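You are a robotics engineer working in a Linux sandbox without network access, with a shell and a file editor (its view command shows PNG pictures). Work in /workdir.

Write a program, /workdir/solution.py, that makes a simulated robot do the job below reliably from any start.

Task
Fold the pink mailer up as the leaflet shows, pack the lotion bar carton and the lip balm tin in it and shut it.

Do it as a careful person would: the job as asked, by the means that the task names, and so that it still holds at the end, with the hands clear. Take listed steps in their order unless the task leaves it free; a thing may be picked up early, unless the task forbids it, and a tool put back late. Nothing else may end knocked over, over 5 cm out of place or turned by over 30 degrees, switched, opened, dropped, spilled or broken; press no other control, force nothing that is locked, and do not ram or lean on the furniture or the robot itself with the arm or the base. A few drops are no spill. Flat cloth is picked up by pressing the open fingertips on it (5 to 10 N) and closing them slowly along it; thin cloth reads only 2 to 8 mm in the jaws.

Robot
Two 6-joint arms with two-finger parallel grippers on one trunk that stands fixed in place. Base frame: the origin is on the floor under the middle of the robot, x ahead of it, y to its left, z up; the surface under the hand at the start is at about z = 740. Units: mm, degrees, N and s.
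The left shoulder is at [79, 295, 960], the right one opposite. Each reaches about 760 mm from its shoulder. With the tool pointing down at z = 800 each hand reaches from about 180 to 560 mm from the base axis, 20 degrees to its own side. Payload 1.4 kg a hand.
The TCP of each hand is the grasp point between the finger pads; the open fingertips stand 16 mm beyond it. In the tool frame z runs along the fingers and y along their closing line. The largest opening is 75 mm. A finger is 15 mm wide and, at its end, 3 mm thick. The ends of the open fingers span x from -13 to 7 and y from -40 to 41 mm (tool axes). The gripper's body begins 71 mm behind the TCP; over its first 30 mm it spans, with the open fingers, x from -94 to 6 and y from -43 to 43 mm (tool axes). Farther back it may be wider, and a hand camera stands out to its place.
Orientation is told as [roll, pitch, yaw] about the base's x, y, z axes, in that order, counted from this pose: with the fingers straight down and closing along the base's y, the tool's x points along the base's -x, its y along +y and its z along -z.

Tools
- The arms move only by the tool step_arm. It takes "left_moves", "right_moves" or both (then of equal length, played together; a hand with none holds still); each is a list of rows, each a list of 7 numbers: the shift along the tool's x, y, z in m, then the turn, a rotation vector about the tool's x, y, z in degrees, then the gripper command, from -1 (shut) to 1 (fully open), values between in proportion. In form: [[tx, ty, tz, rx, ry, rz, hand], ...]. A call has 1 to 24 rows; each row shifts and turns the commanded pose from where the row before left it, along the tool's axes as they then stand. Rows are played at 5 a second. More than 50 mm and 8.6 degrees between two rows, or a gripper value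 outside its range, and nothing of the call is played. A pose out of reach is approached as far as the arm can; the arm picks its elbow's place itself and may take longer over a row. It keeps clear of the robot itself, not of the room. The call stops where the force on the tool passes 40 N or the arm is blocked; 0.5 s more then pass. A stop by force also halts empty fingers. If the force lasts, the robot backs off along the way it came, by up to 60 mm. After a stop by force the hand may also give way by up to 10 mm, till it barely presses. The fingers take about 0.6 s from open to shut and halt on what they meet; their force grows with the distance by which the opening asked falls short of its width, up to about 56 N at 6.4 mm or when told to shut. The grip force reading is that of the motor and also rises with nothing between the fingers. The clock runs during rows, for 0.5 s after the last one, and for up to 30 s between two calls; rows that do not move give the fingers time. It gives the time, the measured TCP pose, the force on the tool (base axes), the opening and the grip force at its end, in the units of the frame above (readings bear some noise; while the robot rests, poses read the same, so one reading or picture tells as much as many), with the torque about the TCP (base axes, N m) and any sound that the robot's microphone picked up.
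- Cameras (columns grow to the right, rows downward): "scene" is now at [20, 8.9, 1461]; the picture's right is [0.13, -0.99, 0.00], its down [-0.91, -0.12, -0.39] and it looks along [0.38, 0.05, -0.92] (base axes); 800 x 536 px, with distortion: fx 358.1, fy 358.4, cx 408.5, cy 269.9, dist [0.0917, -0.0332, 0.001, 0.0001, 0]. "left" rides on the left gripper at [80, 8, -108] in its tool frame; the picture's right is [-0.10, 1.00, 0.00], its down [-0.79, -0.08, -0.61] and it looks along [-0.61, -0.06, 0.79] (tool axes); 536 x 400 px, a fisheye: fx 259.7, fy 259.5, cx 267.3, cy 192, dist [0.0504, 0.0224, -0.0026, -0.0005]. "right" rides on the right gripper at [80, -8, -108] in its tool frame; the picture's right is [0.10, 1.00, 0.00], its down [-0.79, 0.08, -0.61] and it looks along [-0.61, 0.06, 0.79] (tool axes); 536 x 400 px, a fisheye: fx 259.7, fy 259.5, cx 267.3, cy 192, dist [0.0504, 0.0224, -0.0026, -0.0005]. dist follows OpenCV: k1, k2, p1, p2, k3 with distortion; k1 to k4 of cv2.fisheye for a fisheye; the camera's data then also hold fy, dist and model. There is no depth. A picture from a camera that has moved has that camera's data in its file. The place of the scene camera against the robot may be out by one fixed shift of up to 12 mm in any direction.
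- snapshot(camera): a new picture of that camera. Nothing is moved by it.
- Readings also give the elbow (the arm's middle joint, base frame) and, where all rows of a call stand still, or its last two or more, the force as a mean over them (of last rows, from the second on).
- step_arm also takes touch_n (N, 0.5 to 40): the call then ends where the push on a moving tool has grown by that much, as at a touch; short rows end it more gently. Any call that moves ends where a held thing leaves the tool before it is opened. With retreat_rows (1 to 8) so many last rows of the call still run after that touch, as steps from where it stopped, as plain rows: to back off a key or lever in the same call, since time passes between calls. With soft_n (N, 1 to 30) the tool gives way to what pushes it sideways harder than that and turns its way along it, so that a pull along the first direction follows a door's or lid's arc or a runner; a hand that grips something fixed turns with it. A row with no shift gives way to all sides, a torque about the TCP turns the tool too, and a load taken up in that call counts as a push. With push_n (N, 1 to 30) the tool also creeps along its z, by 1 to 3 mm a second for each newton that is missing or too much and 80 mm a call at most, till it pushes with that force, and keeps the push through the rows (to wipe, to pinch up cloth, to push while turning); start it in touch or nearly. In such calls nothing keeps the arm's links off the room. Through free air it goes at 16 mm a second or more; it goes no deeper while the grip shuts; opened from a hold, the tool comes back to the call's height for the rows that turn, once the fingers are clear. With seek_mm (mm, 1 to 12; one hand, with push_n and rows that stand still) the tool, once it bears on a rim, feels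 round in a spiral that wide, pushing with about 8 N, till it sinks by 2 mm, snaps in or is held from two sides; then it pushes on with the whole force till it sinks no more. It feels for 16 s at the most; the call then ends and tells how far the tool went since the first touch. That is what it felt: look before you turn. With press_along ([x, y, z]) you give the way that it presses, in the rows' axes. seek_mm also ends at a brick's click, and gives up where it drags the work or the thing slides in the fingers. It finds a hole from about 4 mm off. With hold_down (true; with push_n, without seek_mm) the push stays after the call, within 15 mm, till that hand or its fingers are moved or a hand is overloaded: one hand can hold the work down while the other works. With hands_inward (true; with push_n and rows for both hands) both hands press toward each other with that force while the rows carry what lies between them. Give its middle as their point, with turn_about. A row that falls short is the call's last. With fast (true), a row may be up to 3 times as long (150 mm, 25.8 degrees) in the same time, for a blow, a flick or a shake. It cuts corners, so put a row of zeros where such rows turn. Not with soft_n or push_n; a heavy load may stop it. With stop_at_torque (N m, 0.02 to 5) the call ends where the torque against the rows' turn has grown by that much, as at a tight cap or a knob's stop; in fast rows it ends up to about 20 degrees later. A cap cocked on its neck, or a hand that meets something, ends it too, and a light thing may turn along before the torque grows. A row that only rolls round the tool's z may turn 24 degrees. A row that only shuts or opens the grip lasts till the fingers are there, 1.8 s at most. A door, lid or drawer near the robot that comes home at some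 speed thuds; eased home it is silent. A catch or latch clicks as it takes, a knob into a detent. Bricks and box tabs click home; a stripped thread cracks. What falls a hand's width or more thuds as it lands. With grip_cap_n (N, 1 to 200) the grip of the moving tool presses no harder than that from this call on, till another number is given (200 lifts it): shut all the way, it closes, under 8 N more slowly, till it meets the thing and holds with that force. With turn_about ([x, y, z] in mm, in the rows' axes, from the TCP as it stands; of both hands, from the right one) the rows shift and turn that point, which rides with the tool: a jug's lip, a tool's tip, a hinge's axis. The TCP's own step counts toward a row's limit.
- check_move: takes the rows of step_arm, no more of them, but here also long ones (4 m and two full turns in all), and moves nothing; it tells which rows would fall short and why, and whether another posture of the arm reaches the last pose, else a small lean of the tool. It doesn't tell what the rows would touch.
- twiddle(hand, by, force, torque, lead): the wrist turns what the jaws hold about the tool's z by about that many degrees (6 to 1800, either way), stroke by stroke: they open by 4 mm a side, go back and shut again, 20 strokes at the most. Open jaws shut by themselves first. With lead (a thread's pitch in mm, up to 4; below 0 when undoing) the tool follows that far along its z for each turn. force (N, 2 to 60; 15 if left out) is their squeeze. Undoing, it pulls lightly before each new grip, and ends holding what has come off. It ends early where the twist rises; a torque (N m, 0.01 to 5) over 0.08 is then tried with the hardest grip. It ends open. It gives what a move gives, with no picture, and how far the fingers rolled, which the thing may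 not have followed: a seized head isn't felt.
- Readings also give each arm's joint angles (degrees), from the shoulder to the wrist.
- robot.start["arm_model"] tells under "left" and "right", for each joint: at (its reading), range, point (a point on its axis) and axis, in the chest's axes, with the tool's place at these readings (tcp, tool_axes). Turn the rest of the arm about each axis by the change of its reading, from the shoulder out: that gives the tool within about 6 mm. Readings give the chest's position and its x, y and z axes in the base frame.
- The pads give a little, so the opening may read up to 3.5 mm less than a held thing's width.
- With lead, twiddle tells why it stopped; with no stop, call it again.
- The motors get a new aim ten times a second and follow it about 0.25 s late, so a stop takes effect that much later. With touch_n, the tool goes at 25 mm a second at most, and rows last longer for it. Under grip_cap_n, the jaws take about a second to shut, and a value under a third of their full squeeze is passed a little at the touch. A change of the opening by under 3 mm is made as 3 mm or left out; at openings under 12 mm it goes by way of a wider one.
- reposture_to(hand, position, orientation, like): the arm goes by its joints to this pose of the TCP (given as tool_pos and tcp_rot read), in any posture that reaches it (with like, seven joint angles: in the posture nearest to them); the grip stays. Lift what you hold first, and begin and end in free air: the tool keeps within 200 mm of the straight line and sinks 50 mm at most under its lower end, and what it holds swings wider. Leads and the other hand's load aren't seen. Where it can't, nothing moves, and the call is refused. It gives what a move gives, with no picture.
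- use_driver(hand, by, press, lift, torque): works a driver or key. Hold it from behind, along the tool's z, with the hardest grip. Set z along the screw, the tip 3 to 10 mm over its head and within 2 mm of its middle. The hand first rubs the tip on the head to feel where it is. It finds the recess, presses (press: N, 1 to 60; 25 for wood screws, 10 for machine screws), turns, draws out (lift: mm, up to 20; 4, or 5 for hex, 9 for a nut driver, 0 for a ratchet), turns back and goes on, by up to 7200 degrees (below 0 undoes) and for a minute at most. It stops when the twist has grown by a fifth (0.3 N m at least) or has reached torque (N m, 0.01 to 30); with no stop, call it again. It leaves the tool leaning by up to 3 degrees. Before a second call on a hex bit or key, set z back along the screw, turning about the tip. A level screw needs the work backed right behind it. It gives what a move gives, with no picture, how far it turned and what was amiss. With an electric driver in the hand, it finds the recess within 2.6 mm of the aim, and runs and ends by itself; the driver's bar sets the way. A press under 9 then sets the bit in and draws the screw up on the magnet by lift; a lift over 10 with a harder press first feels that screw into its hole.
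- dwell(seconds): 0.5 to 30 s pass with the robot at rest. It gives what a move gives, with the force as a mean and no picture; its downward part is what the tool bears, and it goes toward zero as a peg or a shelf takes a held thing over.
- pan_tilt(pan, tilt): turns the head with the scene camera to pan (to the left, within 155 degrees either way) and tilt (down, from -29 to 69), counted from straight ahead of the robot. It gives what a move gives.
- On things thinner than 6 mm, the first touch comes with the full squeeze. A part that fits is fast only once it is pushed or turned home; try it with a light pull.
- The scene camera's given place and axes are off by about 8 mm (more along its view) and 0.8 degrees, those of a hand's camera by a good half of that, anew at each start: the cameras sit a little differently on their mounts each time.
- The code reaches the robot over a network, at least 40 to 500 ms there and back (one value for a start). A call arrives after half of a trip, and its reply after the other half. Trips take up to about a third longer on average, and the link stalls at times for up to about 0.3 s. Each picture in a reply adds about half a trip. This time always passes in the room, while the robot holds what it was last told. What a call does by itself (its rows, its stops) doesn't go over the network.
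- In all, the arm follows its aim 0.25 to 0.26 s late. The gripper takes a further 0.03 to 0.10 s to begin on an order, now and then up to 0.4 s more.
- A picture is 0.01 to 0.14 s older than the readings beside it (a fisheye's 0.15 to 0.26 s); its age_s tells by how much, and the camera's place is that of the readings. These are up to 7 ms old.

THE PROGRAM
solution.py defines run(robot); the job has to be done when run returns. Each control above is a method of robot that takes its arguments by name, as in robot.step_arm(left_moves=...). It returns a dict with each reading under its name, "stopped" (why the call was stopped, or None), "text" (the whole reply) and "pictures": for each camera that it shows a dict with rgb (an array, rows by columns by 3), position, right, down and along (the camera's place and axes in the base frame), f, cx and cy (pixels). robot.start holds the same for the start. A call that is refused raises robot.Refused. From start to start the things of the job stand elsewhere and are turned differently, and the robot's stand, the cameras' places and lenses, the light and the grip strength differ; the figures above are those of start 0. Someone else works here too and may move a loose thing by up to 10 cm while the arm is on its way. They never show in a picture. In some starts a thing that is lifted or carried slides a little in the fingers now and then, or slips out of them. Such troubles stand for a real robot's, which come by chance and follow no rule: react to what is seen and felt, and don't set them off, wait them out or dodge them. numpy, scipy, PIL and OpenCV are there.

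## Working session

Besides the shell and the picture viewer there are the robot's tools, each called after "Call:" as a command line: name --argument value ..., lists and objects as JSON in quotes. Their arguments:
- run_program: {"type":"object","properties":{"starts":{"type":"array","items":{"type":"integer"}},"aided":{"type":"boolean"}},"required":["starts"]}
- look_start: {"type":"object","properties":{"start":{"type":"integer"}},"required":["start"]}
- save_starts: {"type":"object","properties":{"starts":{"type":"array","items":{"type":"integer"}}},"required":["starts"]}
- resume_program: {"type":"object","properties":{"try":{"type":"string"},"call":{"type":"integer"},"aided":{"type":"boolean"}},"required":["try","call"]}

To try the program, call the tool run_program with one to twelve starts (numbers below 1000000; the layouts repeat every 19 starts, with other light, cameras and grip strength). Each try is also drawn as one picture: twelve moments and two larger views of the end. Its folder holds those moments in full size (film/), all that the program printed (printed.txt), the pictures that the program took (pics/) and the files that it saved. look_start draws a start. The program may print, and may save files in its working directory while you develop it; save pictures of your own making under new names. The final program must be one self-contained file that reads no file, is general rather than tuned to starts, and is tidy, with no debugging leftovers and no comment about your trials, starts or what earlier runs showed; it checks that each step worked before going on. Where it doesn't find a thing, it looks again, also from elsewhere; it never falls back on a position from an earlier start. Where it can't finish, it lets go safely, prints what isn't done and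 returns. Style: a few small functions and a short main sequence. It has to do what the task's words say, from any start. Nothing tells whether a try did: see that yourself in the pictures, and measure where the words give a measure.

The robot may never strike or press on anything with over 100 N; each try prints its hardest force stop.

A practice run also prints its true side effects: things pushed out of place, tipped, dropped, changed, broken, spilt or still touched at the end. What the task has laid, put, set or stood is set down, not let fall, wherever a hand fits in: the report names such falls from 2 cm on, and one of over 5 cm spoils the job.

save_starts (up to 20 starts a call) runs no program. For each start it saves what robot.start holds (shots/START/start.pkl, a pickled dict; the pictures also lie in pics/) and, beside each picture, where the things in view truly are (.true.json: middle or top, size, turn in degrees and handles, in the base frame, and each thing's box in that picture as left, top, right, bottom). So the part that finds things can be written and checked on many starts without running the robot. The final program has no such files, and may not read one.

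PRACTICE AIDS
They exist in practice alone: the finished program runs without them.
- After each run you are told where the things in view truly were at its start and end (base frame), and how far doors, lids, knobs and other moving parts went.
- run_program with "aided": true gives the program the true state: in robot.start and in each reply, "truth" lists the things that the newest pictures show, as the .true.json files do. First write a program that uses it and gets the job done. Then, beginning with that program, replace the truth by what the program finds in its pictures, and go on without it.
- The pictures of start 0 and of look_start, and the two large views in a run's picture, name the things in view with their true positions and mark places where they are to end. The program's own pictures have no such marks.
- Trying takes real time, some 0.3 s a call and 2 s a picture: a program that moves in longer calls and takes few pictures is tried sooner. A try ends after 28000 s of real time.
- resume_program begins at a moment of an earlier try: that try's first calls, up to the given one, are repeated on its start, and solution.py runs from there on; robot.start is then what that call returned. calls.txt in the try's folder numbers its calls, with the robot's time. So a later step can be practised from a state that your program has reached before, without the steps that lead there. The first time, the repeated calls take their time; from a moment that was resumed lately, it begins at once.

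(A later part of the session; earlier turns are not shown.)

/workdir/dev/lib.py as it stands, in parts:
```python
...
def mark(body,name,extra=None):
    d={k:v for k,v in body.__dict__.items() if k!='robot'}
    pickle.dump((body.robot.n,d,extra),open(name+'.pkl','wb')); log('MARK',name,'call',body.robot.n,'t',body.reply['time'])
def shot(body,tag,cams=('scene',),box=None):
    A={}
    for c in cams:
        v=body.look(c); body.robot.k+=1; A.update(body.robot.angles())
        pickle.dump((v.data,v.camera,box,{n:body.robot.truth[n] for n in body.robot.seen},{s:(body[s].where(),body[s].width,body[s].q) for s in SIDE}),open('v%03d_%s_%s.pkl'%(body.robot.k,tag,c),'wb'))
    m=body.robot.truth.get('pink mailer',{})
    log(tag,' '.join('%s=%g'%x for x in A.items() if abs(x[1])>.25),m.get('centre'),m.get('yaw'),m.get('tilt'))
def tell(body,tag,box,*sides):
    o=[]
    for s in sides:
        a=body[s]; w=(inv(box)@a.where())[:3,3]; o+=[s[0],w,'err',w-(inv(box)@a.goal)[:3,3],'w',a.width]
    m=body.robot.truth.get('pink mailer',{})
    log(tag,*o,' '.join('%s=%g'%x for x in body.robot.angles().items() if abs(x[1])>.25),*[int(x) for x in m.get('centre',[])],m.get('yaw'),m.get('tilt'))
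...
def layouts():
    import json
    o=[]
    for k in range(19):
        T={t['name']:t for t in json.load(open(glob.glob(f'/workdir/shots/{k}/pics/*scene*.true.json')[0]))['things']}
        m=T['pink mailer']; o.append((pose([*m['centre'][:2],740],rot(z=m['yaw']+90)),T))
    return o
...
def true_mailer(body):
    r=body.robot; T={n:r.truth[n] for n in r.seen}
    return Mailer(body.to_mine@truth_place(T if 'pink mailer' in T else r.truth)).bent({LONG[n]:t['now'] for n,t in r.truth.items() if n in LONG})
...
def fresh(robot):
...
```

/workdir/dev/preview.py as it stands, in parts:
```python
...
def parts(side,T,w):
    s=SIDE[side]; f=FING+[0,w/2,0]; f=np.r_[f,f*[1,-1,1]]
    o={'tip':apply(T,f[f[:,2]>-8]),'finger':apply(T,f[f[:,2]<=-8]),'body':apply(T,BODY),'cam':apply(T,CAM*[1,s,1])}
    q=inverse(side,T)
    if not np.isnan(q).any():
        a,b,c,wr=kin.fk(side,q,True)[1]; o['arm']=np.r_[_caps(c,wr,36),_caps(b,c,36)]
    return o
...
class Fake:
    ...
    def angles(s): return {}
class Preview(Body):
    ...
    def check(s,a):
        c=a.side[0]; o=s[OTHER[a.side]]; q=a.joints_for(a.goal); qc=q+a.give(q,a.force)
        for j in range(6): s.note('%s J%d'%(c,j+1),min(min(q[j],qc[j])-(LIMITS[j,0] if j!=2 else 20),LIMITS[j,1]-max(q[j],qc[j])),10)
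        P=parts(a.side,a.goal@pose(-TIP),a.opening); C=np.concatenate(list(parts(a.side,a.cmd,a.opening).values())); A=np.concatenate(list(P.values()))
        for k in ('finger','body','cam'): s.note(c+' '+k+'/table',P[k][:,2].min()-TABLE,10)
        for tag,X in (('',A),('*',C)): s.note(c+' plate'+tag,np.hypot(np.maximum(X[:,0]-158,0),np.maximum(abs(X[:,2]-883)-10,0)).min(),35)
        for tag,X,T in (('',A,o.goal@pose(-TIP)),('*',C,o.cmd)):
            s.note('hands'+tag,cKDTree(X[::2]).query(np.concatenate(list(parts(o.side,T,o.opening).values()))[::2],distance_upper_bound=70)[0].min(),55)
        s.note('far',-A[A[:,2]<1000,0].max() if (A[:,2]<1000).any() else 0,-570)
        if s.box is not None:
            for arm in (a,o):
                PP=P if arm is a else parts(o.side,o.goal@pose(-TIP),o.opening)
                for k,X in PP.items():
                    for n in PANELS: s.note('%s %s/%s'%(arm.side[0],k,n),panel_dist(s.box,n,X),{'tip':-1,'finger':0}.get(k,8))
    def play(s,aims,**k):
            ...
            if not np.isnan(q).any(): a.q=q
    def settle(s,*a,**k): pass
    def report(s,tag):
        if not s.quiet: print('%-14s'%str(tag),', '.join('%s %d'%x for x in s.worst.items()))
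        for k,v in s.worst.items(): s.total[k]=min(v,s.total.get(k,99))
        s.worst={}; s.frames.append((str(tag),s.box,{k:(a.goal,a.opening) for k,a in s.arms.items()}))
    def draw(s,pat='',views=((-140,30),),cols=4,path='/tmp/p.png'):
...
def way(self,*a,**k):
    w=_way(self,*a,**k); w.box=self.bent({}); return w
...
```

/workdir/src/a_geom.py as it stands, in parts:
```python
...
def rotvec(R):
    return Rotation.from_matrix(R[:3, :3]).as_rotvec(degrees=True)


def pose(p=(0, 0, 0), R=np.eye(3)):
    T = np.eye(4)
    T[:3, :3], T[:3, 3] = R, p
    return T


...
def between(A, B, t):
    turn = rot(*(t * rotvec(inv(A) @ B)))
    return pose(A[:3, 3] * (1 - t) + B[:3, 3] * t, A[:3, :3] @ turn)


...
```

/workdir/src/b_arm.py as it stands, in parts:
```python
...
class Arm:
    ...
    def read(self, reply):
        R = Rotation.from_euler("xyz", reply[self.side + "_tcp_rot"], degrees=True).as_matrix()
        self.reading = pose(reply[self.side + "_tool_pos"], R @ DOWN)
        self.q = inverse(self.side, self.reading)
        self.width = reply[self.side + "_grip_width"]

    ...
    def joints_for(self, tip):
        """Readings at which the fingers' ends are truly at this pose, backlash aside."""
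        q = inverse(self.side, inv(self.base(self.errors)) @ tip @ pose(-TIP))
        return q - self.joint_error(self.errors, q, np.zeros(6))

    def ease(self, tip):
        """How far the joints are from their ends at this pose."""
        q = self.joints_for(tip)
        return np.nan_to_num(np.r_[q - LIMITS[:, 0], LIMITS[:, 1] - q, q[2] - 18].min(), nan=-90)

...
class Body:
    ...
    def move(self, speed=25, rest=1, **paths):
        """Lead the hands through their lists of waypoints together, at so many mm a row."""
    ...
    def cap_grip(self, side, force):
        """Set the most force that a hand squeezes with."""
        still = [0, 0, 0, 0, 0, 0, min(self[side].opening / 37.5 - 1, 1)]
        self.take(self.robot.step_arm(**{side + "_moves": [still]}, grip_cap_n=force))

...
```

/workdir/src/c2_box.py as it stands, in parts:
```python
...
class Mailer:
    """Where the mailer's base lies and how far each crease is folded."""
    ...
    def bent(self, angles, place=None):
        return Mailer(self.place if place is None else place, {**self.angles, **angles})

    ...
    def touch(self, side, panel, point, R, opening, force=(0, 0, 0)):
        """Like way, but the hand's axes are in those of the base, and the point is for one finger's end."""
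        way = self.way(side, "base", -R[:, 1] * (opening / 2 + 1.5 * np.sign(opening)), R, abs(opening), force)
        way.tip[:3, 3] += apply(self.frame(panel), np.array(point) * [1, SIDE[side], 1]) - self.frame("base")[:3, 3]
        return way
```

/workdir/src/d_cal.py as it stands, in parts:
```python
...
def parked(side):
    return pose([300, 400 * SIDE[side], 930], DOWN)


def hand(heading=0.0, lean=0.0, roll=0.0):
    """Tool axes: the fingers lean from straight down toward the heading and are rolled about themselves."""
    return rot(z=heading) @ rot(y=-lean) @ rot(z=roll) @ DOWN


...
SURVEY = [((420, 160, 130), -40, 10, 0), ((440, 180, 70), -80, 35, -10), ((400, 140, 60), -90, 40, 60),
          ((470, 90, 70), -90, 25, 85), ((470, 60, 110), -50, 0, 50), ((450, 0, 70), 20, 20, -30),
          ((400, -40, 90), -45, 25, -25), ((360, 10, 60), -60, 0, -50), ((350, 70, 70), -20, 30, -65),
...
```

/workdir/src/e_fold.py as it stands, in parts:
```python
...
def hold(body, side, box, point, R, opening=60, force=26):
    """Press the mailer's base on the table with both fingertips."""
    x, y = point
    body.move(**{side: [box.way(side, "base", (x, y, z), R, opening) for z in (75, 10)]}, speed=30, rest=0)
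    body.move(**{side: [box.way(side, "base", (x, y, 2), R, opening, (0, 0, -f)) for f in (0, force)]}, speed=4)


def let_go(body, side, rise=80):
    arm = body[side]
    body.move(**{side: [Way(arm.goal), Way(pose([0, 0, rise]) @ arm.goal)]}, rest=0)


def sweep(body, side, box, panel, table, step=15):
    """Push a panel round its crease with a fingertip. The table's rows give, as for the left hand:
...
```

Call:
run_program --starts '[0,8,7,15]' --aided true

```text
start 0: the program ran to its end; ended at 18 s after 14 calls; force stops 0; side effects: none; picture: runs/049_start0/film.png
truly, at the start (base frame, mm): pink mailer middle [286.0, 73.0, 741.0], turned -77.0 degrees; lotion bar carton middle [354.0, 320.0, 749.0], turned -67.0 degrees; pink mailer inside top [290.0, 74.0, 743.0], turned -77.0 degrees; lip balm tin middle [362.0, -288.0, 748.0], turned -95.0 degrees; pink mailer right wall top middle [321.0, -76.0, 741.0], turned to -0.0 degrees (shut 90.0, open 0.0); pink mailer right outer wall middle [313.0, -43.0, 741.0], turned to -0.0 degrees (shut 90.0, open 0.0); pink mailer right inner wall middle [328.0, -108.0, 741.0], turned to -0.0 degrees (shut 90.0, open 0.0); pink mailer right back ear middle [389.0, -13.0, 741.0], turned to 0.0 degrees (shut 90.0, open 0.0); pink mailer right front ear middle [232.0, -50.0, 741.0], turned to -0.0 degrees (shut 90.0, open 0.0); pink mailer left back ear middle [340.0, 196.0, 741.0], turned to 0.0 degrees (shut 90.0, open 0.0); pink mailer left wall top middle [251.0, 222.0, 741.0], turned to -0.0 degrees (shut 90.0, open 0.0); pink mailer left outer wall middle [259.0, 189.0, 741.0], turned to -0.0 degrees (shut 90.0, open 0.0); pink mailer left inner wall middle [244.0, 254.0, 741.0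], turned to -0.0 degrees (shut 90.0, open 0.0); pink mailer left lid wing middle [422.0, 206.0, 741.0], turned to 0.0 degrees (shut 90.0, open 0.0); pink mailer right lid wing middle [467.0, 13.0, 741.0], turned to 0.0 degrees (shut 90.0, open 0.0); pink mailer back wall middle [366.0, 92.0, 741.0], turned to -0.0 degrees (shut 90.0, open 0.0)
truly, at the end (base frame, mm): pink mailer middle [286.0, 73.0, 741.0], turned -77.0 degrees; lotion bar carton middle [354.0, 320.0, 749.0], turned -67.0 degrees; pink mailer inside top [290.0, 74.0, 743.0], turned -77.0 degrees; lip balm tin middle [362.0, -288.0, 748.0], turned -95.0 degrees; pink mailer lid middle [444.0, 110.0, 741.0], turned to -0.0 degrees (shut 90.0, open 0.0); pink mailer tuck flap middle [519.0, 127.0, 741.0], turned to -0.0 degrees (shut 90.0, open 0.0); pink mailer right lid wing middle [467.0, 13.0, 741.0], turned to 0.0 degrees (shut 90.0, open 0.0); pink mailer back wall middle [366.0, 92.0, 741.0], turned to -0.0 degrees (shut 90.0, open 0.0); pink mailer left lid wing middle [422.0, 206.0, 741.0], turned to 0.0 degrees (shut 90.0, open 0.0); pink mailer right back ear middle [389.0, -13.0, 741.0], turned to 0.0 degrees (shut 90.0, open 0.0); pink mailer left back ear middle [340.0, 196.0, 741.0], turned to 0.0 degrees (shut 90.0, open 0.0); mailer leaflet middle [691.0, 115.0, 873.0], turned -81.0 degrees; pink mailer right outer wall middle [313.0, -43.0, 741.0], turned to -0.0 degrees (shut 90.0, open 0.0); pink mailer left outer wall middle [259.0, 189.0, 741.0], turned to -0.0 degrees (shut 90.0, open 0.0); pink mailer right wall top middle [321.0, -76.0, 741.0], turned to -0.0 degrees (shut 90.0, open 0.0); pink mailer left wall top middle [251.0, 222.0, 741.0], turned to -0.0 degrees (shut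 90.0, open 0.0)
truly, parts that move: pink mailer right wall top turns from 90 (shut) to 0 (open) degrees: -0 at the start, -0 to -0 on the way, -0 at the end; pink mailer right outer wall turns from 90 (shut) to 0 (open) degrees: -0 at the start, -0 to -0 on the way, -0 at the end; pink mailer right inner wall turns from 90 (shut) to 0 (open) degrees: -0 at the start, -0 to -0 on the way, -0 at the end; pink mailer right back ear turns from 90 (shut) to 0 (open) degrees: 0 at the start, 0 to 0 on the way, 0 at the end; pink mailer right front ear turns from 90 (shut) to 0 (open) degrees: -0 at the start, -0 to -0 on the way, -0 at the end; pink mailer left back ear turns from 90 (shut) to 0 (open) degrees: 0 at the start, 0 to 0 on the way, 0 at the end; pink mailer left wall top turns from 90 (shut) to 0 (open) degrees: -0 at the start, -0 to -0 on the way, -0 at the end; pink mailer left outer wall turns from 90 (shut) to 0 (open) degrees: -0 at the start, -0 to -0 on the way, -0 at the end

start 8: the program ran to its end; ended at 17 s after 14 calls; force stops 0; side effects: none; picture: runs/049_start8/film.png
truly, at the start (base frame, mm): pink mailer middle [464.0, -68.0, 741.0], turned -63.0 degrees; lotion bar carton middle [591.0, 256.0, 749.0], turned -73.0 degrees; pink mailer inside top [467.0, -66.0, 743.0], turned -63.0 degrees; lip balm tin middle [595.0, -347.0, 748.0], turned -105.0 degrees; pink mailer right front ear middle [440.0, -200.0, 741.0], turned to -0.0 degrees (shut 90.0, open 0.0); pink mailer left inner wall middle [381.0, 98.0, 741.0], turned to -0.0 degrees (shut 90.0, open 0.0)
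truly, at the end (base frame, mm): pink mailer middle [464.0, -68.0, 741.0], turned -63.0 degrees; lotion bar carton middle [591.0, 256.0, 749.0], turned -73.0 degrees; pink mailer inside top [467.0, -66.0, 743.0], turned -63.0 degrees; lip balm tin middle [595.0, -347.0, 748.0], turned -105.0 degrees; pink mailer left back ear middle [488.0, 64.0, 741.0], turned to 0.0 degrees (shut 90.0, open 0.0); pink mailer left wall top middle [396.0, 69.0, 741.0], turned to -0.0 degrees (shut 90.0, open 0.0); pink mailer left outer wall middle [411.0, 39.0, 741.0], turned to -0.0 degrees (shut 90.0, open 0.0); pink mailer left inner wall middle [381.0, 98.0, 741.0], turned to -0.0 degrees (shut 90.0, open 0.0); pink mailer left lid wing middle [565.0, 94.0, 741.0], turned to 0.0 degrees (shut 90.0, open 0.0); pink mailer back wall middle [537.0, -31.0, 741.0], turned to -0.0 degrees (shut 90.0, open 0.0); pink mailer lid middle [609.0, 5.0, 741.0], turned to -0.0 degrees (shut 90.0, open 0.0); pink mailer left front ear middle [344.0, -8.0, 741.0], turned to -0.0 degrees (shut 90.0, open 0.0); pink mailer tuck flap middle [678.0, 39.0, 741.0], turned to -0.0 degrees (shut 90.0, open 0.0); pink mailer front wall middle [391.0, -104.0, 741.0], turned to 0.0 degrees (shut 90.0, open 0.0); pink mailer right back ear middle [584.0, -128.0, 741.0], turned to 0.0 degrees (shut 90.0, open 0.0); pink mailer right lid wing middle [654.0, -84.0, 741.0], turned to 0.0 degrees (shut 90.0, open 0.0)
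truly, parts that move: pink mailer right front ear turns from 90 (shut) to 0 (open) degrees: -0 at the start, -0 to -0 on the way, -0 at the end; pink mailer left inner wall turns from 90 (shut) to 0 (open) degrees: -0 at the start, -0 to -0 on the way, -0 at the end; pink mailer left wall top turns from 90 (shut) to 0 (open) degrees: -0 at the start, -0 to -0 on the way, -0 at the end; pink mailer left outer wall turns from 90 (shut) to 0 (open) degrees: -0 at the start, -0 to -0 on the way, -0 at the end; pink mailer left back ear turns from 90 (shut) to 0 (open) degrees: 0 at the start, 0 to 0 on the way, 0 at the end; pink mailer right inner wall turns from 90 (shut) to 0 (open) degrees: -0 at the start, -0 to -0 on the way, -0 at the end; pink mailer right wall top turns from 90 (shut) to 0 (open) degrees: -0 at the start, -0 to -0 on the way, -0 at the end; pink mailer front wall turns from 90 (shut) to 0 (open) degrees: 0 at the start, 0 to 0 on the way, 0 at the end

start 7: the program ran to its end; ended at 19 s after 14 calls; force stops 0; side effects: none; picture: runs/049_start7/film.png
truly, at the start (base frame, mm): pink mailer middle [451.0, -112.0, 741.0], turned -119.0 degrees; lotion bar carton middle [564.0, 212.0, 749.0], turned -99.0 degrees; pink mailer inside top [454.0, -114.0, 743.0], turned -119.0 degrees; lip balm tin middle [575.0, -368.0, 748.0], turned -84.0 degrees; pink mailer right inner wall middle [360.0, -274.0, 741.0], turned to -0.0 degrees (shut 90.0, open 0.0); pink mailer right wall top middle [376.0, -245.0, 741.0], turned to -0.0 degrees (shut 90.0, open 0.0); pink mailer right outer wall middle [393.0, -216.0, 741.0], turned to -0.0 degrees (shut 90.0, open 0.0); pink mailer right back ear middle [469.0, -245.0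, 741.0], turned to 0.0 degrees (shut 90.0, open 0.0)
truly, at the end (base frame, mm): pink mailer middle [451.0, -112.0, 741.0], turned -119.0 degrees; lotion bar carton middle [564.0, 212.0, 749.0], turned -99.0 degrees; pink mailer inside top [454.0, -114.0, 743.0], turned -119.0 degrees; lip balm tin middle [575.0, -368.0, 748.0], turned -84.0 degrees; pink mailer left front ear middle [433.0, 21.0, 741.0], turned to -0.0 degrees (shut 90.0, open 0.0); pink mailer left inner wall middle [542.0, 50.0, 741.0], turned to -0.0 degrees (shut 90.0, open 0.0); pink mailer left wall top middle [525.0, 21.0, 741.0], turned to -0.0 degrees (shut 90.0, open 0.0); pink mailer left outer wall middle [509.0, -8.0, 741.0], turned to -0.0 degrees (shut 90.0, open 0.0); pink mailer left back ear middle [574.0, -58.0, 741.0], turned to 0.0 degrees (shut 90.0, open 0.0); pink mailer front wall middle [379.0, -72.0, 741.0], turned to 0.0 degrees (shut 90.0, open 0.0); pink mailer right inner wall middle [360.0, -274.0, 741.0], turned to -0.0 degrees (shut 90.0, open 0.0); pink mailer right wall top middle [376.0, -245.0, 741.0], turned to -0.0 degrees (shut 90.0, open 0.0); pink mailer back wall middle [522.0, -152.0, 741.0], turned to -0.0 degrees (shut 90.0, open 0.0); pink mailer left lid wing middle [641.0, -105.0, 741.0], turned to 0.0 degrees (shut 90.0, open 0.0); pink mailer right outer wall middle [393.0, -216.0, 741.0], turned to -0.0 degrees (shut 90.0, open 0.0); pink mailer right back ear middle [469.0, -245.0, 741.0], turned to 0.0 degrees (shut 90.0, open 0.0)
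truly, parts that move: pink mailer right inner wall turns from 90 (shut) to 0 (open) degrees: -0 at the start, -0 to -0 on the way, -0 at the end; pink mailer right wall top turns from 90 (shut) to 0 (open) degrees: -0 at the start, -0 to -0 on the way, -0 at the end; pink mailer right outer wall turns from 90 (shut) to 0 (open) degrees: -0 at the start, -0 to -0 on the way, -0 at the end; pink mailer right back ear turns from 90 (shut) to 0 (open) degrees: 0 at the start, 0 to 0 on the way, 0 at the end; pink mailer right front ear turns from 90 (shut) to 0 (open) degrees: -0 at the start, -0 to -0 on the way, -0 at the end; pink mailer right lid wing turns from 90 (shut) to 0 (open) degrees: 0 at the start, 0 to 0 on the way, 0 at the end; pink mailer back wall turns from 90 (shut) to 0 (open) degrees: -0 at the start, -0 to -0 on the way, -0 at the end; pink mailer front wall turns from 90 (shut) to 0 (open) degrees: 0 at the start, 0 to 0 on the way, 0 at the end

start 15: the program ran to its end; ended at 19 s after 14 calls; force stops 0; side effects: none; picture: runs/049_start15/film.png
truly, at the start (base frame, mm): pink mailer middle [343.0, 109.0, 741.0], turned -117.0 degrees; lotion bar carton middle [438.0, 383.0, 749.0], turned -123.0 degrees; pink mailer inside top [346.0, 107.0, 743.0], turned -117.0 degrees; lip balm tin middle [441.0, -247.0, 748.0], turned -92.0 degrees; pink mailer right wall top middle [274.0, -28.0, 741.0], turned to -0.0 degrees (shut 90.0, open 0.0); pink mailer right inner wall middle [259.0, -57.0, 741.0], turned to -0.0 degrees (shut 90.0, open 0.0); pink mailer right back ear middle [367.0, -24.0, 741.0], turned to 0.0 degrees (shut 90.0, open 0.0); pink mailer right outer wall middle [289.0, 2.0, 741.0], turned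 to -0.0 degrees (shut 90.0, open 0.0); pink mailer right lid wing middle [443.0, -53.0, 741.0], turned to 0.0 degrees (shut 90.0, open 0.0); pink mailer right front ear middle [223.0, 49.0, 741.0], turned to -0.0 degrees (shut 90.0, open 0.0); pink mailer back wall middle [416.0, 72.0, 741.0], turned to -0.0 degrees (shut 90.0, open 0.0); pink mailer lid middle [488.0, 35.0, 741.0], turned to -0.0 degrees (shut 90.0, open 0.0); pink mailer front wall middle [270.0, 145.0, 741.0], turned to 0.0 degrees (shut 90.0, open 0.0); pink mailer tuck flap middle [557.0, 1.0, 741.0], turned to -0.0 degrees (shut 90.0, open 0.0); pink mailer left back ear middle [463.0, 168.0, 741.0], turned to 0.0 degrees (shut 90.0, open 0.0); pink mailer left lid wing middle [533.0, 124.0, 741.0], turned to 0.0 degrees (shut 90.0, open 0.0)
truly, at the end (base frame, mm): pink mailer middle [343.0, 109.0, 741.0], turned -117.0 degrees; lotion bar carton middle [438.0, 383.0, 749.0], turned -123.0 degrees; pink mailer inside top [346.0, 107.0, 743.0], turned -117.0 degrees; lip balm tin middle [441.0, -247.0, 748.0], turned -92.0 degrees; pink mailer back wall middle [416.0, 72.0, 741.0], turned to -0.0 degrees (shut 90.0, open 0.0); pink mailer lid middle [488.0, 35.0, 741.0], turned to -0.0 degrees (shut 90.0, open 0.0); pink mailer left lid wing middle [533.0, 124.0, 741.0], turned to 0.0 degrees (shut 90.0, open 0.0); pink mailer left back ear middle [463.0, 168.0, 741.0], turned to 0.0 degrees (shut 90.0, open 0.0); pink mailer tuck flap middle [557.0, 1.0, 741.0], turned to -0.0 degrees (shut 90.0, open 0.0); pink mailer left outer wall middle [396.0, 215.0, 741.0], turned to -0.0 degrees (shut 90.0, open 0.0); pink mailer right lid wing middle [443.0, -53.0, 741.0], turned to 0.0 degrees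 (shut 90.0, open 0.0); pink mailer left wall top middle [412.0, 245.0, 741.0], turned to -0.0 degrees (shut 90.0, open 0.0); pink mailer right back ear middle [367.0, -24.0, 741.0], turned to 0.0 degrees (shut 90.0, open 0.0); pink mailer left inner wall middle [426.0, 275.0, 741.0], turned to -0.0 degrees (shut 90.0, open 0.0); pink mailer right outer wall middle [289.0, 2.0, 741.0], turned to -0.0 degrees (shut 90.0, open 0.0); pink mailer front wall middle [270.0, 145.0, 741.0], turned to 0.0 degrees (shut 90.0, open 0.0)
truly, parts that move: pink mailer right wall top turns from 90 (shut) to 0 (open) degrees: -0 at the start, -0 to -0 on the way, -0 at the end; pink mailer right inner wall turns from 90 (shut) to 0 (open) degrees: -0 at the start, -0 to -0 on the way, -0 at the end; pink mailer right back ear turns from 90 (shut) to 0 (open) degrees: 0 at the start, 0 to 0 on the way, 0 at the end; pink mailer right outer wall turns from 90 (shut) to 0 (open) degrees: -0 at the start, -0 to -0 on the way, -0 at the end; pink mailer right lid wing turns from 90 (shut) to 0 (open) degrees: 0 at the start, 0 to 0 on the way, 0 at the end; pink mailer right front ear turns from 90 (shut) to 0 (open) degrees: -0 at the start, -0 to -0 on the way, -0 at the end; pink mailer back wall turns from 90 (shut) to 0 (open) degrees: -0 at the start, -0 to -0 on the way, -0 at the end; pink mailer lid turns from 90 (shut) to 0 (open) degrees: -0 at the start, -0 to -0 on the way, -0 at the end
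```

```bash
cd /workdir; for d in $(ls -d runs/* | tail -4); do echo $d; cut -c1-220 $d/out.txt; done
```

```text
runs/049_start0
flat  [286.0, 73.0, 741.0] -77.0 0
^^^
  File "solution.py", line 5, in run
    fresh(robot)
    ~~~~~^^^^^^^
  File "/workdir/dev/lib.py", line 102, in fresh
    shots=survey(body,side); pickle.dump((body[side],[(v.data,q,w) for v,q,w in shots],M),open('survey_%s.pkl'%side,'wb'))
  File "/workdir/src/d_cal.py", line 38, in survey
    body.move(**{side: Way(mirrored(side, pose([x, y, TABLE + z], hand(*axes))), 75)}, speed=35, rest=3)
    ~~~~~~~~~^^^^^^^^^^^^^^^^^^^^^^^^^^^^^^^^^^^^^^^^^^^^^^^^^^^^^^^^^^^^^^^^^^^^^^^^^^^^^^^^^^^^^^^^^^^
  File "/workdir/src/b_arm.py", line 161, in move
    aims.append({side: (self[side].row(p.tip, p.force, p.opening), p.opening) for side, p in points.items()})
                        ~~~~~~~~~~~~~~^^^^^^^^^^^^^^^^^^^^^^^^^^^
  File "/workdir/src/b_arm.py", line 91, in row
    raise Failed("a pose is out of the %s arm's reach" % self.side)
lib.Failed: a pose is out of the left arm's reach

runs/049_start15
flat  [343.0, 109.0, 741.0] -117.0 0
^^^
  File "solution.py", line 5, in run
    fresh(robot)
    ~~~~~^^^^^^^
  File "/workdir/dev/lib.py", line 102, in fresh
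    shots=survey(body,side); pickle.dump((body[side],[(v.data,q,w) for v,q,w in shots],M),open('survey_%s.pkl'%side,'wb'))
  File "/workdir/src/d_cal.py", line 38, in survey
    body.move(**{side: Way(mirrored(side, pose([x, y, TABLE + z], hand(*axes))), 75)}, speed=35, rest=3)
    ~~~~~~~~~^^^^^^^^^^^^^^^^^^^^^^^^^^^^^^^^^^^^^^^^^^^^^^^^^^^^^^^^^^^^^^^^^^^^^^^^^^^^^^^^^^^^^^^^^^^
  File "/workdir/src/b_arm.py", line 161, in move
    aims.append({side: (self[side].row(p.tip, p.force, p.opening), p.opening) for side, p in points.items()})
                        ~~~~~~~~~~~~~~^^^^^^^^^^^^^^^^^^^^^^^^^^^
  File "/workdir/src/b_arm.py", line 91, in row
    raise Failed("a pose is out of the %s arm's reach" % self.side)
lib.Failed: a pose is out of the left arm's reach

runs/049_start7
flat  [451.0, -112.0, 741.0] -119.0 0
^^^
  File "solution.py", line 5, in run
    fresh(robot)
    ~~~~~^^^^^^^
  File "/workdir/dev/lib.py", line 102, in fresh
    shots=survey(body,side); pickle.dump((body[side],[(v.data,q,w) for v,q,w in shots],M),open('survey_%s.pkl'%side,'wb'))
  File "/workdir/src/d_cal.py", line 38, in survey
    body.move(**{side: Way(mirrored(side, pose([x, y, TABLE + z], hand(*axes))), 75)}, speed=35, rest=3)
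    ~~~~~~~~~^^^^^^^^^^^^^^^^^^^^^^^^^^^^^^^^^^^^^^^^^^^^^^^^^^^^^^^^^^^^^^^^^^^^^^^^^^^^^^^^^^^^^^^^^^^
  File "/workdir/src/b_arm.py", line 161, in move
    aims.append({side: (self[side].row(p.tip, p.force, p.opening), p.opening) for side, p in points.items()})
                        ~~~~~~~~~~~~~~^^^^^^^^^^^^^^^^^^^^^^^^^^^
  File "/workdir/src/b_arm.py", line 91, in row
    raise Failed("a pose is out of the %s arm's reach" % self.side)
lib.Failed: a pose is out of the left arm's reach

runs/049_start8
flat  [464.0, -68.0, 741.0] -63.0 0
^^^
  File "solution.py", line 5, in run
    fresh(robot)
    ~~~~~^^^^^^^
  File "/workdir/dev/lib.py", line 102, in fresh
    shots=survey(body,side); pickle.dump((body[side],[(v.data,q,w) for v,q,w in shots],M),open('survey_%s.pkl'%side,'wb'))
  File "/workdir/src/d_cal.py", line 38, in survey
    body.move(**{side: Way(mirrored(side, pose([x, y, TABLE + z], hand(*axes))), 75)}, speed=35, rest=3)
    ~~~~~~~~~^^^^^^^^^^^^^^^^^^^^^^^^^^^^^^^^^^^^^^^^^^^^^^^^^^^^^^^^^^^^^^^^^^^^^^^^^^^^^^^^^^^^^^^^^^^
  File "/workdir/src/b_arm.py", line 161, in move
    aims.append({side: (self[side].row(p.tip, p.force, p.opening), p.opening) for side, p in points.items()})
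                        ~~~~~~~~~~~~~~^^^^^^^^^^^^^^^^^^^^^^^^^^^
  File "/workdir/src/b_arm.py", line 91, in row
    raise Failed("a pose is out of the %s arm's reach" % self.side)
lib.Failed: a pose is out of the left arm's reach
```

```bash
cd /workdir; sed -i '/robot.pan_tilt(pan=0,tilt=-25)/d' dev/lib.py; cat > /tmp/t.py <<'EOF'
import sys; sys.path.insert(0,'/workdir/dev')
from preview import *
b=Preview()
for (x,y,z),*ax in SURVEY:
    T=pose([x,y,TABLE+z],hand(*ax)); b.move(left=Way(T,75)); b.report((x,y,z)); print('      ',b['left'].joints_for(T))
EOF
python /tmp/t.py
```

```text
(420, 160, 130) 
       [ 21.88  27.72  90.56  52.21  86.9  -17.86]
(440, 180, 70) 
       [  8.67  26.49 110.64  30.23  57.08 -77.58]
(400, 140, 60) 
       [  9.04  34.93 104.94  32.62  50.59 -18.27]
(470, 90, 70)  
       [16.68 51.08 70.13 51.17 66.12 13.3 ]
(470, 60, 110) l REACH -99
       [nan nan nan nan nan nan]Traceback (most recent call last):
  File "/tmp/t.py", line 5, in <module>
    T=pose([x,y,TABLE+z],hand(*ax)); b.move(left=Way(T,75)); b.report((x,y,z)); print('      ',b['left'].joints_for(T))
                                     ~~~~~~^^^^^^^^^^^^^^^^
  File "/workdir/src/b_arm.py", line 161, in move
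    aims.append({side: (self[side].row(p.tip, p.force, p.opening), p.opening) for side, p in points.items()})
                        ~~~~~~~~~~~~~~^^^^^^^^^^^^^^^^^^^^^^^^^^^
  File "/workdir/dev/preview.py", line 52, in row
    s.check(a); return a.cmd
    ~~~~~~~^^^
  File "/workdir/dev/preview.py", line 64, in check
    s.note('hands'+tag,cKDTree(X[::2]).query(np.concatenate(list(parts(o.side,T,o.opening).values()))[::2],distance_upper_bound=70)[0].min(),55)
                       ~~~~~~~^^^^^^^^
  File "scipy/spatial/_ckdtree.pyx", line 560, in scipy.spatial._ckdtree.cKDTree.__init__
ValueError: data must be finite, check for nan or inf values
```

```bash
cd /workdir; cat > /tmp/t.py <<'EOF'
import sys; sys.path.insert(0,'/workdir/dev')
from preview import *
b=Preview()
for (x,y,z),*ax in SURVEY:
    T=pose([x,y,TABLE+z],hand(*ax)); print((x,y,z),ax,b['left'].joints_for(T),b['left'].ease(T))
EOF
python /tmp/t.py
```

```text
(420, 160, 130) [-40, 10, 0] [ 21.88  27.72  90.56  52.21  86.9  -17.86] 35.786277865742306
(440, 180, 70) [-80, 35, -10] [  8.67  26.49 110.64  30.23  57.08 -77.58] 40.41573170717271
(400, 140, 60) [-90, 40, 60] [  9.04  34.93 104.94  32.62  50.59 -18.27] 48.594718621958584
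(470, 90, 70) [-90, 25, 85] [16.68 51.08 70.13 51.17 66.12 13.3 ] 36.8260792441811
(470, 60, 110) [-50, 0, 50] [nan nan nan nan nan nan] -90.0
(450, 0, 70) [20, 20, -30] [ 41.4   55.55  57.68  56.88 107.48  29.88] 31.115217459991868
(400, -40, 90) [-45, 25, -25] [ 47.52  36.29  89.08  29.65  91.07 -22.72] 58.34721353213497
(360, 10, 60) [-60, 0, -50] [ 49.53  44.08  81.39  54.52  90.   -60.47] 33.47834568477383
(350, 70, 70) [-20, 30, -65] [ 49.81  17.22 128.43   7.75 104.39 -38.61] 46.573907363771156
(410, 50, 120) [-75, 15, 0] [ 35.3   34.01  83.13  51.21  80.48 -38.72] 36.79087498570084
(480, 120, 60) [-30, 20, 20] [20.82 38.84 90.76 30.64 86.87 11.36] 57.356490320783365
(420, 90, 60) [-130, 20, 80] [ 24.63  54.94  63.51  67.06  70.74 -26.31] 20.938708233967617
```

```bash
cd /workdir; sed -i 's/((470, 60, 110), -50, 0, 50)/((430, 100, 110), -50, 0, 50)/' src/d_cal.py
python - <<'EOF'
s=open('/workdir/dev/preview.py').read()
s=s.replace("                s.check(a); return a.cmd","                if np.isnan(a.cmd).any(): a.way=np.zeros(6); a.cmd=tip@pose(-TIP)\n                s.check(a); return a.cmd")
s=s.replace("    def settle(s,*a,**k): pass","    def settle(s,*a,**k): pass\n    def cap_grip(s,*a,**k): pass")
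s+='''
def _tell(body,tag,*a):
    if not tag.startswith(' '): body.report(tag)
lib.tell=_tell; lib.shot=lambda *a,**k:None; lib.mark=lambda *a,**k:None
'''
open('/workdir/dev/preview.py','w').write(s)
EOF
cat > src/f_walls.py <<'EOF'


def ahead(tilt, lean):
    """Axes of a left hand that closes along y: leaning ahead, and tilted with the fingertips inward."""
    return rot(x=-tilt) @ hand(0, lean)


def inward(pitch, lean):
    """Axes of a left hand that closes along x: leaning inward, and pitched with the fingertips to the front."""
    return rot(y=pitch) @ hand(-90, lean)


def lift_lid(body, side, box):
    """Take the flat lid up by pressing a pad on the tuck flap's side edge, so that the back crease gives."""
    arm = body[side]

    def at(y, z, back=0, force=(0, 0, 0)):
        return box.bent({"back": back}).touch(side, "tuck", (232, y, z), ahead(12 + back / 2, lean), 60, force)
    for lean in (20, 30, 40, 45):
        if arm.ease(at(70, 50).tip) > 22:
            break
    body.move(**{side: [at(84, 50), at(82, 8)]})
    body.settle(side)
    body.move(**{side: [at(82, 0), at(82, 0, 0, (0, 0, -4))]}, speed=3)
    z = -arm.lag()[2]
    body.move(**{side: [at(82, z, 0, (0, 0, -3)), at(70, z, 0, (0, -1.5, -3)), at(70, z, 0, (0, -4.5, -2))]}, speed=3)
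    tell(body, "in", box.place, side)  # DEV
    body.move(**{side: [at(70, z, back, (0, -4.5, 1)) for back in (5, 10, 15, 20)]}, speed=8)
    tell(body, "up20", box.place, side)  # DEV
    body.move(**{side: [at(70, z, back, (0, -3, 1)) for back in (30, 40, 50)]}, speed=10)
    tell(body, "up50", box.place, side)  # DEV
    body.move(**{side: [at(70, z, 38, (0, -2, 0)), at(70, z, 28), at(90, z, 28), at(100, 25, 30)]}, speed=15, rest=0)
    tell(body, "off", box.place, side)  # DEV
    box.angles["back"] = 22


def lid_way(side, box, angles, opening=0, force=(0, 0, 0), place=None):
    """The waypoint of a hand that holds the lid from the side, across the wing."""
    return box.bent(angles, place).way(side, "lid", (165, 62, 0), ahead(90, -35), opening, force)


def take_lid(body, side, box):
    """Get a finger under the raised wing, stand the lid up and grip it."""
    lean = np.clip(30 - 0.8 * SIDE[side] * rotvec(box.place)[2], 5, 35)

    def at(back, y, z, tilt, lean):
        return box.bent({"back": back}).touch(side, "lid", (170, y, z), rot(y=-back) @ ahead(tilt, lean), 60)
    body.move(**{side: [at(22, 150, 25, 45, lean - 20), at(15, 150, -12, 48, lean - 15), at(15, 112, -12, 50, lean - 15)]}, rest=0)
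    tell(body, "under", box.place, side)  # DEV
    body.move(**{side: [at(35, 108, -15, 55, lean - 30), at(55, 100, -15, 65, -25), at(75, 90, -8, 80, -35)]}, speed=12, rest=0)
    tell(body, "raised", box.place, side)  # DEV
    body.move(**{side: [lid_way(side, box, {"back": 78}, opening) for opening in (25, 0)]}, speed=10, rest=3)
    box.angles["back"] = 78
    tell(body, "gripped", box.place, side)  # DEV
EOF
cat > /tmp/t.py <<'EOF'
import sys; sys.path.insert(0,'/workdir/dev')
from preview import *
L=layouts()
for k in map(int,sys.argv[1:]):
    b=Preview(); b.quiet=len(sys.argv)>2; M=L[k][0]; box=b.box=Mailer(M); S='left' if rotvec(M)[2]>=0 else 'right'; O=OTHER[S]
    hold(b,O,box,(-10,10),hand(-65,28),75,28); b.report('hold')
    lift_lid(b,S,box); take_lid(b,S,box)
    print(k,S,{k:int(v) for k,v in b.total.items()})
b.draw(cols=4)
EOF
python /tmp/t.py 3; python /tmp/t.py 0 2 4 7 8 12 15
```

```text
hold           r tip/base -29
in             r tip/base -29, far -656, hands 52, l tip/tuck -4
up20           hands 50, far -656, l tip/tuck -5, r tip/base -29
up50           hands 53, far -641, l tip/tuck -5, r tip/base -29
off            far -633, l tip/tuck -5, r tip/base -29
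under          far -604, r tip/base -29, l tip/left wing -7, l finger/left wing 0
raised         far -598, l tip/left wing -6, l finger/left wing -5, r tip/base -29, hands 54
gripped        hands 46, r tip/base -29, l tip/lid -17, l tip/left wing -4, l finger/lid -10, l finger/tuck -7, l finger/left wing -17
3 left {'r tip/base': -29, 'far': -656, 'hands': 46, 'l tip/tuck': -5, 'l tip/left wing': -7, 'l finger/left wing': -17, 'l tip/lid': -17, 'l finger/lid': -10, 'l finger/tuck': -7}
0 left {'r tip/base': -29, 'l tip/tuck': -5, 'l tip/left wing': -7, 'l finger/left wing': -17, 'hands': 46, 'l tip/lid': -17, 'l finger/lid': -10, 'l finger/tuck': -7}
2 right {'l tip/base': -29, 'far': -603, 'r tip/tuck': -5, 'r tip/right wing': -7, 'r finger/right wing': -17, 'hands': 48, 'r tip/lid': -17, 'r finger/lid': -10, 'r finger/tuck': -7}
4 right {'l tip/base': -29, 'far': -674, 'hands': 47, 'r tip/tuck': -5, 'r tip/right wing': -7, 'r finger/right wing': -17, 'r tip/lid': -17, 'r finger/lid': -10, 'r finger/tuck': -7}
7 right {'l tip/base': -29, 'far': -698, 'r tip/tuck': -5, 'r tip/right wing': -7, 'r finger/right wing': -17, 'hands': 48, 'r tip/lid': -17, 'r finger/lid': -10, 'r finger/tuck': -7}
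8 left {'r tip/base': -29, 'far': -680, 'hands': 37, 'l tip/tuck': -5, 'l tip/left wing': -7, 'l finger/left wing': -17, 'l tip/lid': -17, 'l finger/lid': -10, 'l finger/tuck': -7}
12 left {'r tip/base': -29, 'far': -601, 'hands': 46, 'l tip/tuck': -5, 'l tip/left wing': -7, 'l finger/left wing': -17, 'l tip/lid': -17, 'l finger/lid': -10, 'l finger/tuck': -7}
15 right {'l tip/base': -29, 'far': -595, 'r tip/tuck': -5, 'r tip/right wing': -7, 'r finger/right wing': -17, 'hands': 48, 'r tip/lid': -17, 'r finger/lid': -10, 'r finger/tuck': -7}
```

```bash
cd /workdir; cat >> src/f_walls.py <<'EOF'


def carry(body, side, box, place):
    """Slide the mailer over the table by its lid."""
    beside = pose([0, place[1, 3] - box.place[1, 3], 0]) @ box.place
    stops = [beside] + [between(beside, place, t) for t in (0.33, 0.67, 1)]
    body.move(**{side: [lid_way(side, box, {}, place=stop) for stop in stops]}, speed=12)
    box.place = place
    tell(body, "carried", box.place, side)  # DEV


def break_front(body, side, box):
    """While the other hand pins the front wall, lift the base by the lid, so that the front crease gives."""
    other = OTHER[side]
    hold(body, other, box, (-72, 35), hand(0, 32), 60, 26)
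    tell(body, "pinned", box.place, other)  # DEV

    def at(angle, lift):
        crease = pose([-51.6, 0, 1.5])
        place = box.place @ crease @ pose(R=rot(y=-angle)) @ inv(crease)
        return lid_way(side, box, {"back": 78 - 0.9 * angle}, 0, (0, 0, lift), place)
    body.move(**{side: [at(angle, 3) for angle in (5, 15, 25)]}, speed=6)
    tell(body, "F25", box.place, side)  # DEV
    body.move(**{side: [at(angle, 1.5) for angle in (35, 50, 65)]}, speed=10)
    tell(body, "F65", box.place, side)  # DEV
    body.move(**{side: [at(angle, 0) for angle in (50, 35)]}, speed=15, rest=0)
    let_go(body, other, 70)
    body.move(**{side: [at(angle, 0) for angle in (20, 0)]}, speed=15)
    box.angles["front"] = 32
    tell(body, "down", box.place, side)  # DEV


FRONT_SWEEP = [(angle, 5 if angle < 140 else 12, (-96, 35, -3), inward(pitch, 35), 0)
               for angle, pitch in ((15, -58), (35, -58), (70, -42), (100, -25), (135, -25), (146, -25))]


def stand_front(body, side, box):
    """Bend the front wall far over, so that it stays upright; the other hand holds the lid."""
    body.move(**{OTHER[side]: lid_way(OTHER[side], box, {}, 0, (0, 0, -12))})
    R = FRONT_SWEEP[0][3]
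    body.move(**{side: [box.way(side, "base", (x, 35, z), R, 0) for x, z in ((-135, 60), (-125, 10))]}, rest=0)
    sweep(body, side, box, "front", FRONT_SWEEP)
    tell(body, "F146", box.place, side)  # DEV
    back = [box.bent({"front": a}).touch(side, "front", (-96, 35, -3), inward(-25, 35), 0) for a in (120, 95, 70)]
    body.move(**{side: back + [Way(pose([-10, 0, 70]) @ back[-1].tip), Way(parked(side))]}, rest=0)
    box.angles["front"] = 85
    tell(body, "F free", box.place, side)  # DEV


def stand_back(body, side, box):
    """Bend the back wall far over by the gripped lid, so that it stays upright."""
    def at(back, press):
        return lid_way(side, box, {"back": back, "lid": min(0, 0.6 * (95 - back))}, 0, (0, 0, -press))
    body.move(**{side: [at(back, press) for back, press in ((90, 4), (105, 4), (120, 4), (135, 4), (146, 9))]}, speed=6)
    tell(body, "B146", box.place, side)  # DEV
    body.move(**{side: [at(back, 2) for back in (135, 120, 105, 87)]}, speed=8)
    box.angles["back"] = 87
    tell(body, "B87", box.place, side)  # DEV
EOF
cat > /tmp/t.py <<'EOF'
import sys; sys.path.insert(0,'/workdir/dev')
from preview import *
L=layouts()
for k in map(int,sys.argv[1:]):
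    b=Preview(); b.quiet=True; M=L[k][0]; box=b.box=Mailer(M); S='left' if rotvec(M)[2]>=0 else 'right'; O=OTHER[S]
    hold(b,O,box,(-10,10),hand(-65,28),75,28); b.report('hold')
    lift_lid(b,S,box); take_lid(b,S,box); b.quiet=len(sys.argv)>2; b.total={}; b.frames=b.frames[-3:]
    let_go(b,O,40); b.move(**{O:Way(parked(O))}); b.report('away')
    carry(b,S,box,pose([420,0,TABLE])); break_front(b,S,box); stand_front(b,O,box); stand_back(b,S,box)
    if b.quiet: print(k,S,{k:int(v) for k,v in b.total.items()})
b.draw(cols=4)
EOF
sed -i "s/for n in PANELS: s.note('%s %s\/%s'%(arm.side\[0\],k,n),panel_dist(s.box,n,X),{'tip':-1,'finger':0}.get(k,8))/for n in PANELS: s.note('%s %s\/%s'%(arm.side[0],k,n),panel_dist(s.box,n,X),{'tip':-1,'finger':-.5}.get(k,8))/; s/f=FING+\[0,w\/2,0\]/f=FING+[0,max(w,3)\/2,0]/" dev/preview.py; python /tmp/t.py 3
```

```text
away           hands 52, r tip/base -29, hands* 50
carried        
pinned         r tip/front -24
F25            r tip/front -24
F65            
down           l tip/lid -17, l tip/left wing -4, l finger/lid -10, l finger/tuck -7, l finger/left wing -17
F146           r plate 0, r plate* 0, r J4 3, r REACH -99, r tip/front -20
F free         r tip/front -17
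B146           
B87            
```

View /tmp/p.png

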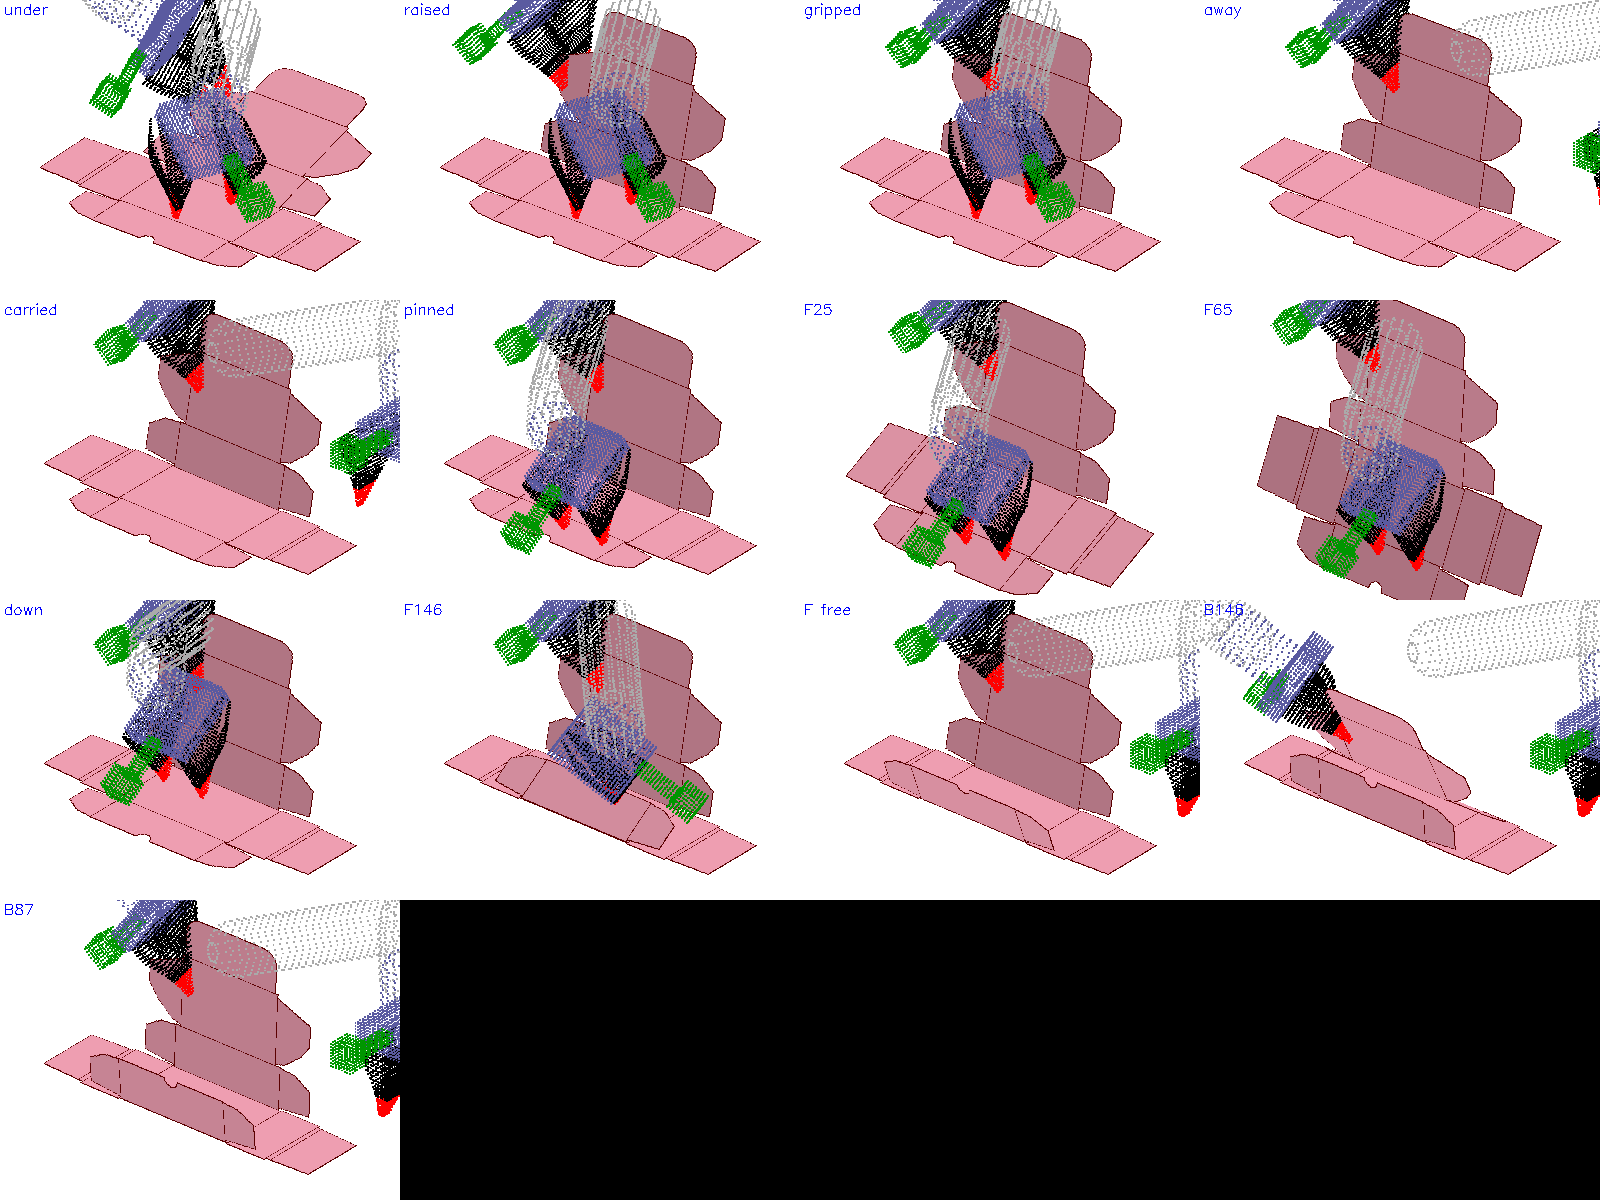

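```bash
cd /workdir; python - <<'EOF'
s=open('src/f_walls.py').read()
s=s.replace('''[(angle, 5 if angle < 140 else 12, (-96, 35, -3), inward(pitch, 35), 0)
               for angle, pitch in ((15, -58), (35, -58), (70, -42), (100, -25), (135, -25), (146, -25))]''','''[(angle, 5 if angle < 140 else 12, (x, 35, -3), inward(pitch, 35), 0)
               for angle, x, pitch in ((12, -108, -30), (40, -98, -30), (100, -96, -25), (135, -96, -25), (146, -96, -25))]''')
s=s.replace("((-135, 60), (-125, 10))","((-125, 60), (-122, 10))")
open('src/f_walls.py','w').write(s)
EOF
python /tmp/t.py 3 | tail -4; python /tmp/t.py 0 7 8 12 15 | cut -c1-330
cat > solution.py <<'EOF'
import sys; sys.path.insert(0,'/workdir/dev')
from lib import *
@quiet
def run(robot):
    body,M=fresh(robot); box=Mailer(M); S='left' if rotvec(M)[2]>=0 else 'right'; O=OTHER[S]
    hold(body,O,box,(-10,10),hand(-65,28),75,28); tell(body,'held',M,O)
    lift_lid(body,S,box); shot(body,'lifted',('scene',S),box.place); mark(body,'lifted',(box,S))
    take_lid(body,S,box); let_go(body,O,40); body.move(**{O:Way(parked(O))}); shot(body,'taken',('scene',),box.place)
    carry(body,S,box,pose([420,0,TABLE])); shot(body,'carried',('scene',),box.place); mark(body,'carried',(box,S))
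    box.place=true_mailer(body).place
    break_front(body,S,box); shot(body,'broken',('scene',O),box.place); mark(body,'broken',(box,S))
    stand_front(body,O,box); shot(body,'front',('scene',),box.place); mark(body,'front',(box,S))
    stand_back(body,S,box); shot(body,'back',('scene',S),box.place); mark(body,'back',(box,S))
EOF
```

```text
F146           r plate 14, r plate* 13, r tip/front -20, r finger/front 0
F free         r tip/front -17
B146           
B87            
0 left {'hands': 52, 'r tip/base': -29, 'hands*': 49, 'r tip/front': -24, 'l tip/lid': -17, 'l tip/left wing': -4, 'l finger/lid': -10, 'l finger/tuck': -7, 'l finger/left wing': -17, 'r plate': 14, 'r plate*': 13, 'r finger/front': 0}
7 right {'hands': 51, 'l tip/base': -29, 'hands*': 50, 'l tip/front': -24, 'r tip/lid': -17, 'r tip/right wing': -4, 'r finger/lid': -10, 'r finger/tuck': -7, 'r finger/right wing': -17, 'l plate': 14, 'l plate*': 12, 'l finger/front': 0}
8 left {'hands': 52, 'r tip/base': -29, 'hands*': 53, 'r tip/front': -24, 'l tip/lid': -17, 'l tip/left wing': -4, 'l finger/lid': -10, 'l finger/tuck': -7, 'l finger/left wing': -17, 'r plate': 14, 'r plate*': 13, 'r finger/front': 0}
12 left {'hands': 52, 'r tip/base': -29, 'hands*': 53, 'r tip/front': -24, 'l tip/lid': -17, 'l tip/left wing': -4, 'l finger/lid': -10, 'l finger/tuck': -7, 'l finger/left wing': -17, 'r plate': 14, 'r plate*': 13, 'r finger/front': 0}
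15 right {'hands': 51, 'l tip/base': -29, 'hands*': 51, 'l tip/front': -24, 'r tip/lid': -17, 'r tip/right wing': -4, 'r finger/lid': -10, 'r finger/tuck': -7, 'r finger/right wing': -17, 'l plate': 14, 'l plate*': 12, 'l finger/front': 0}
```

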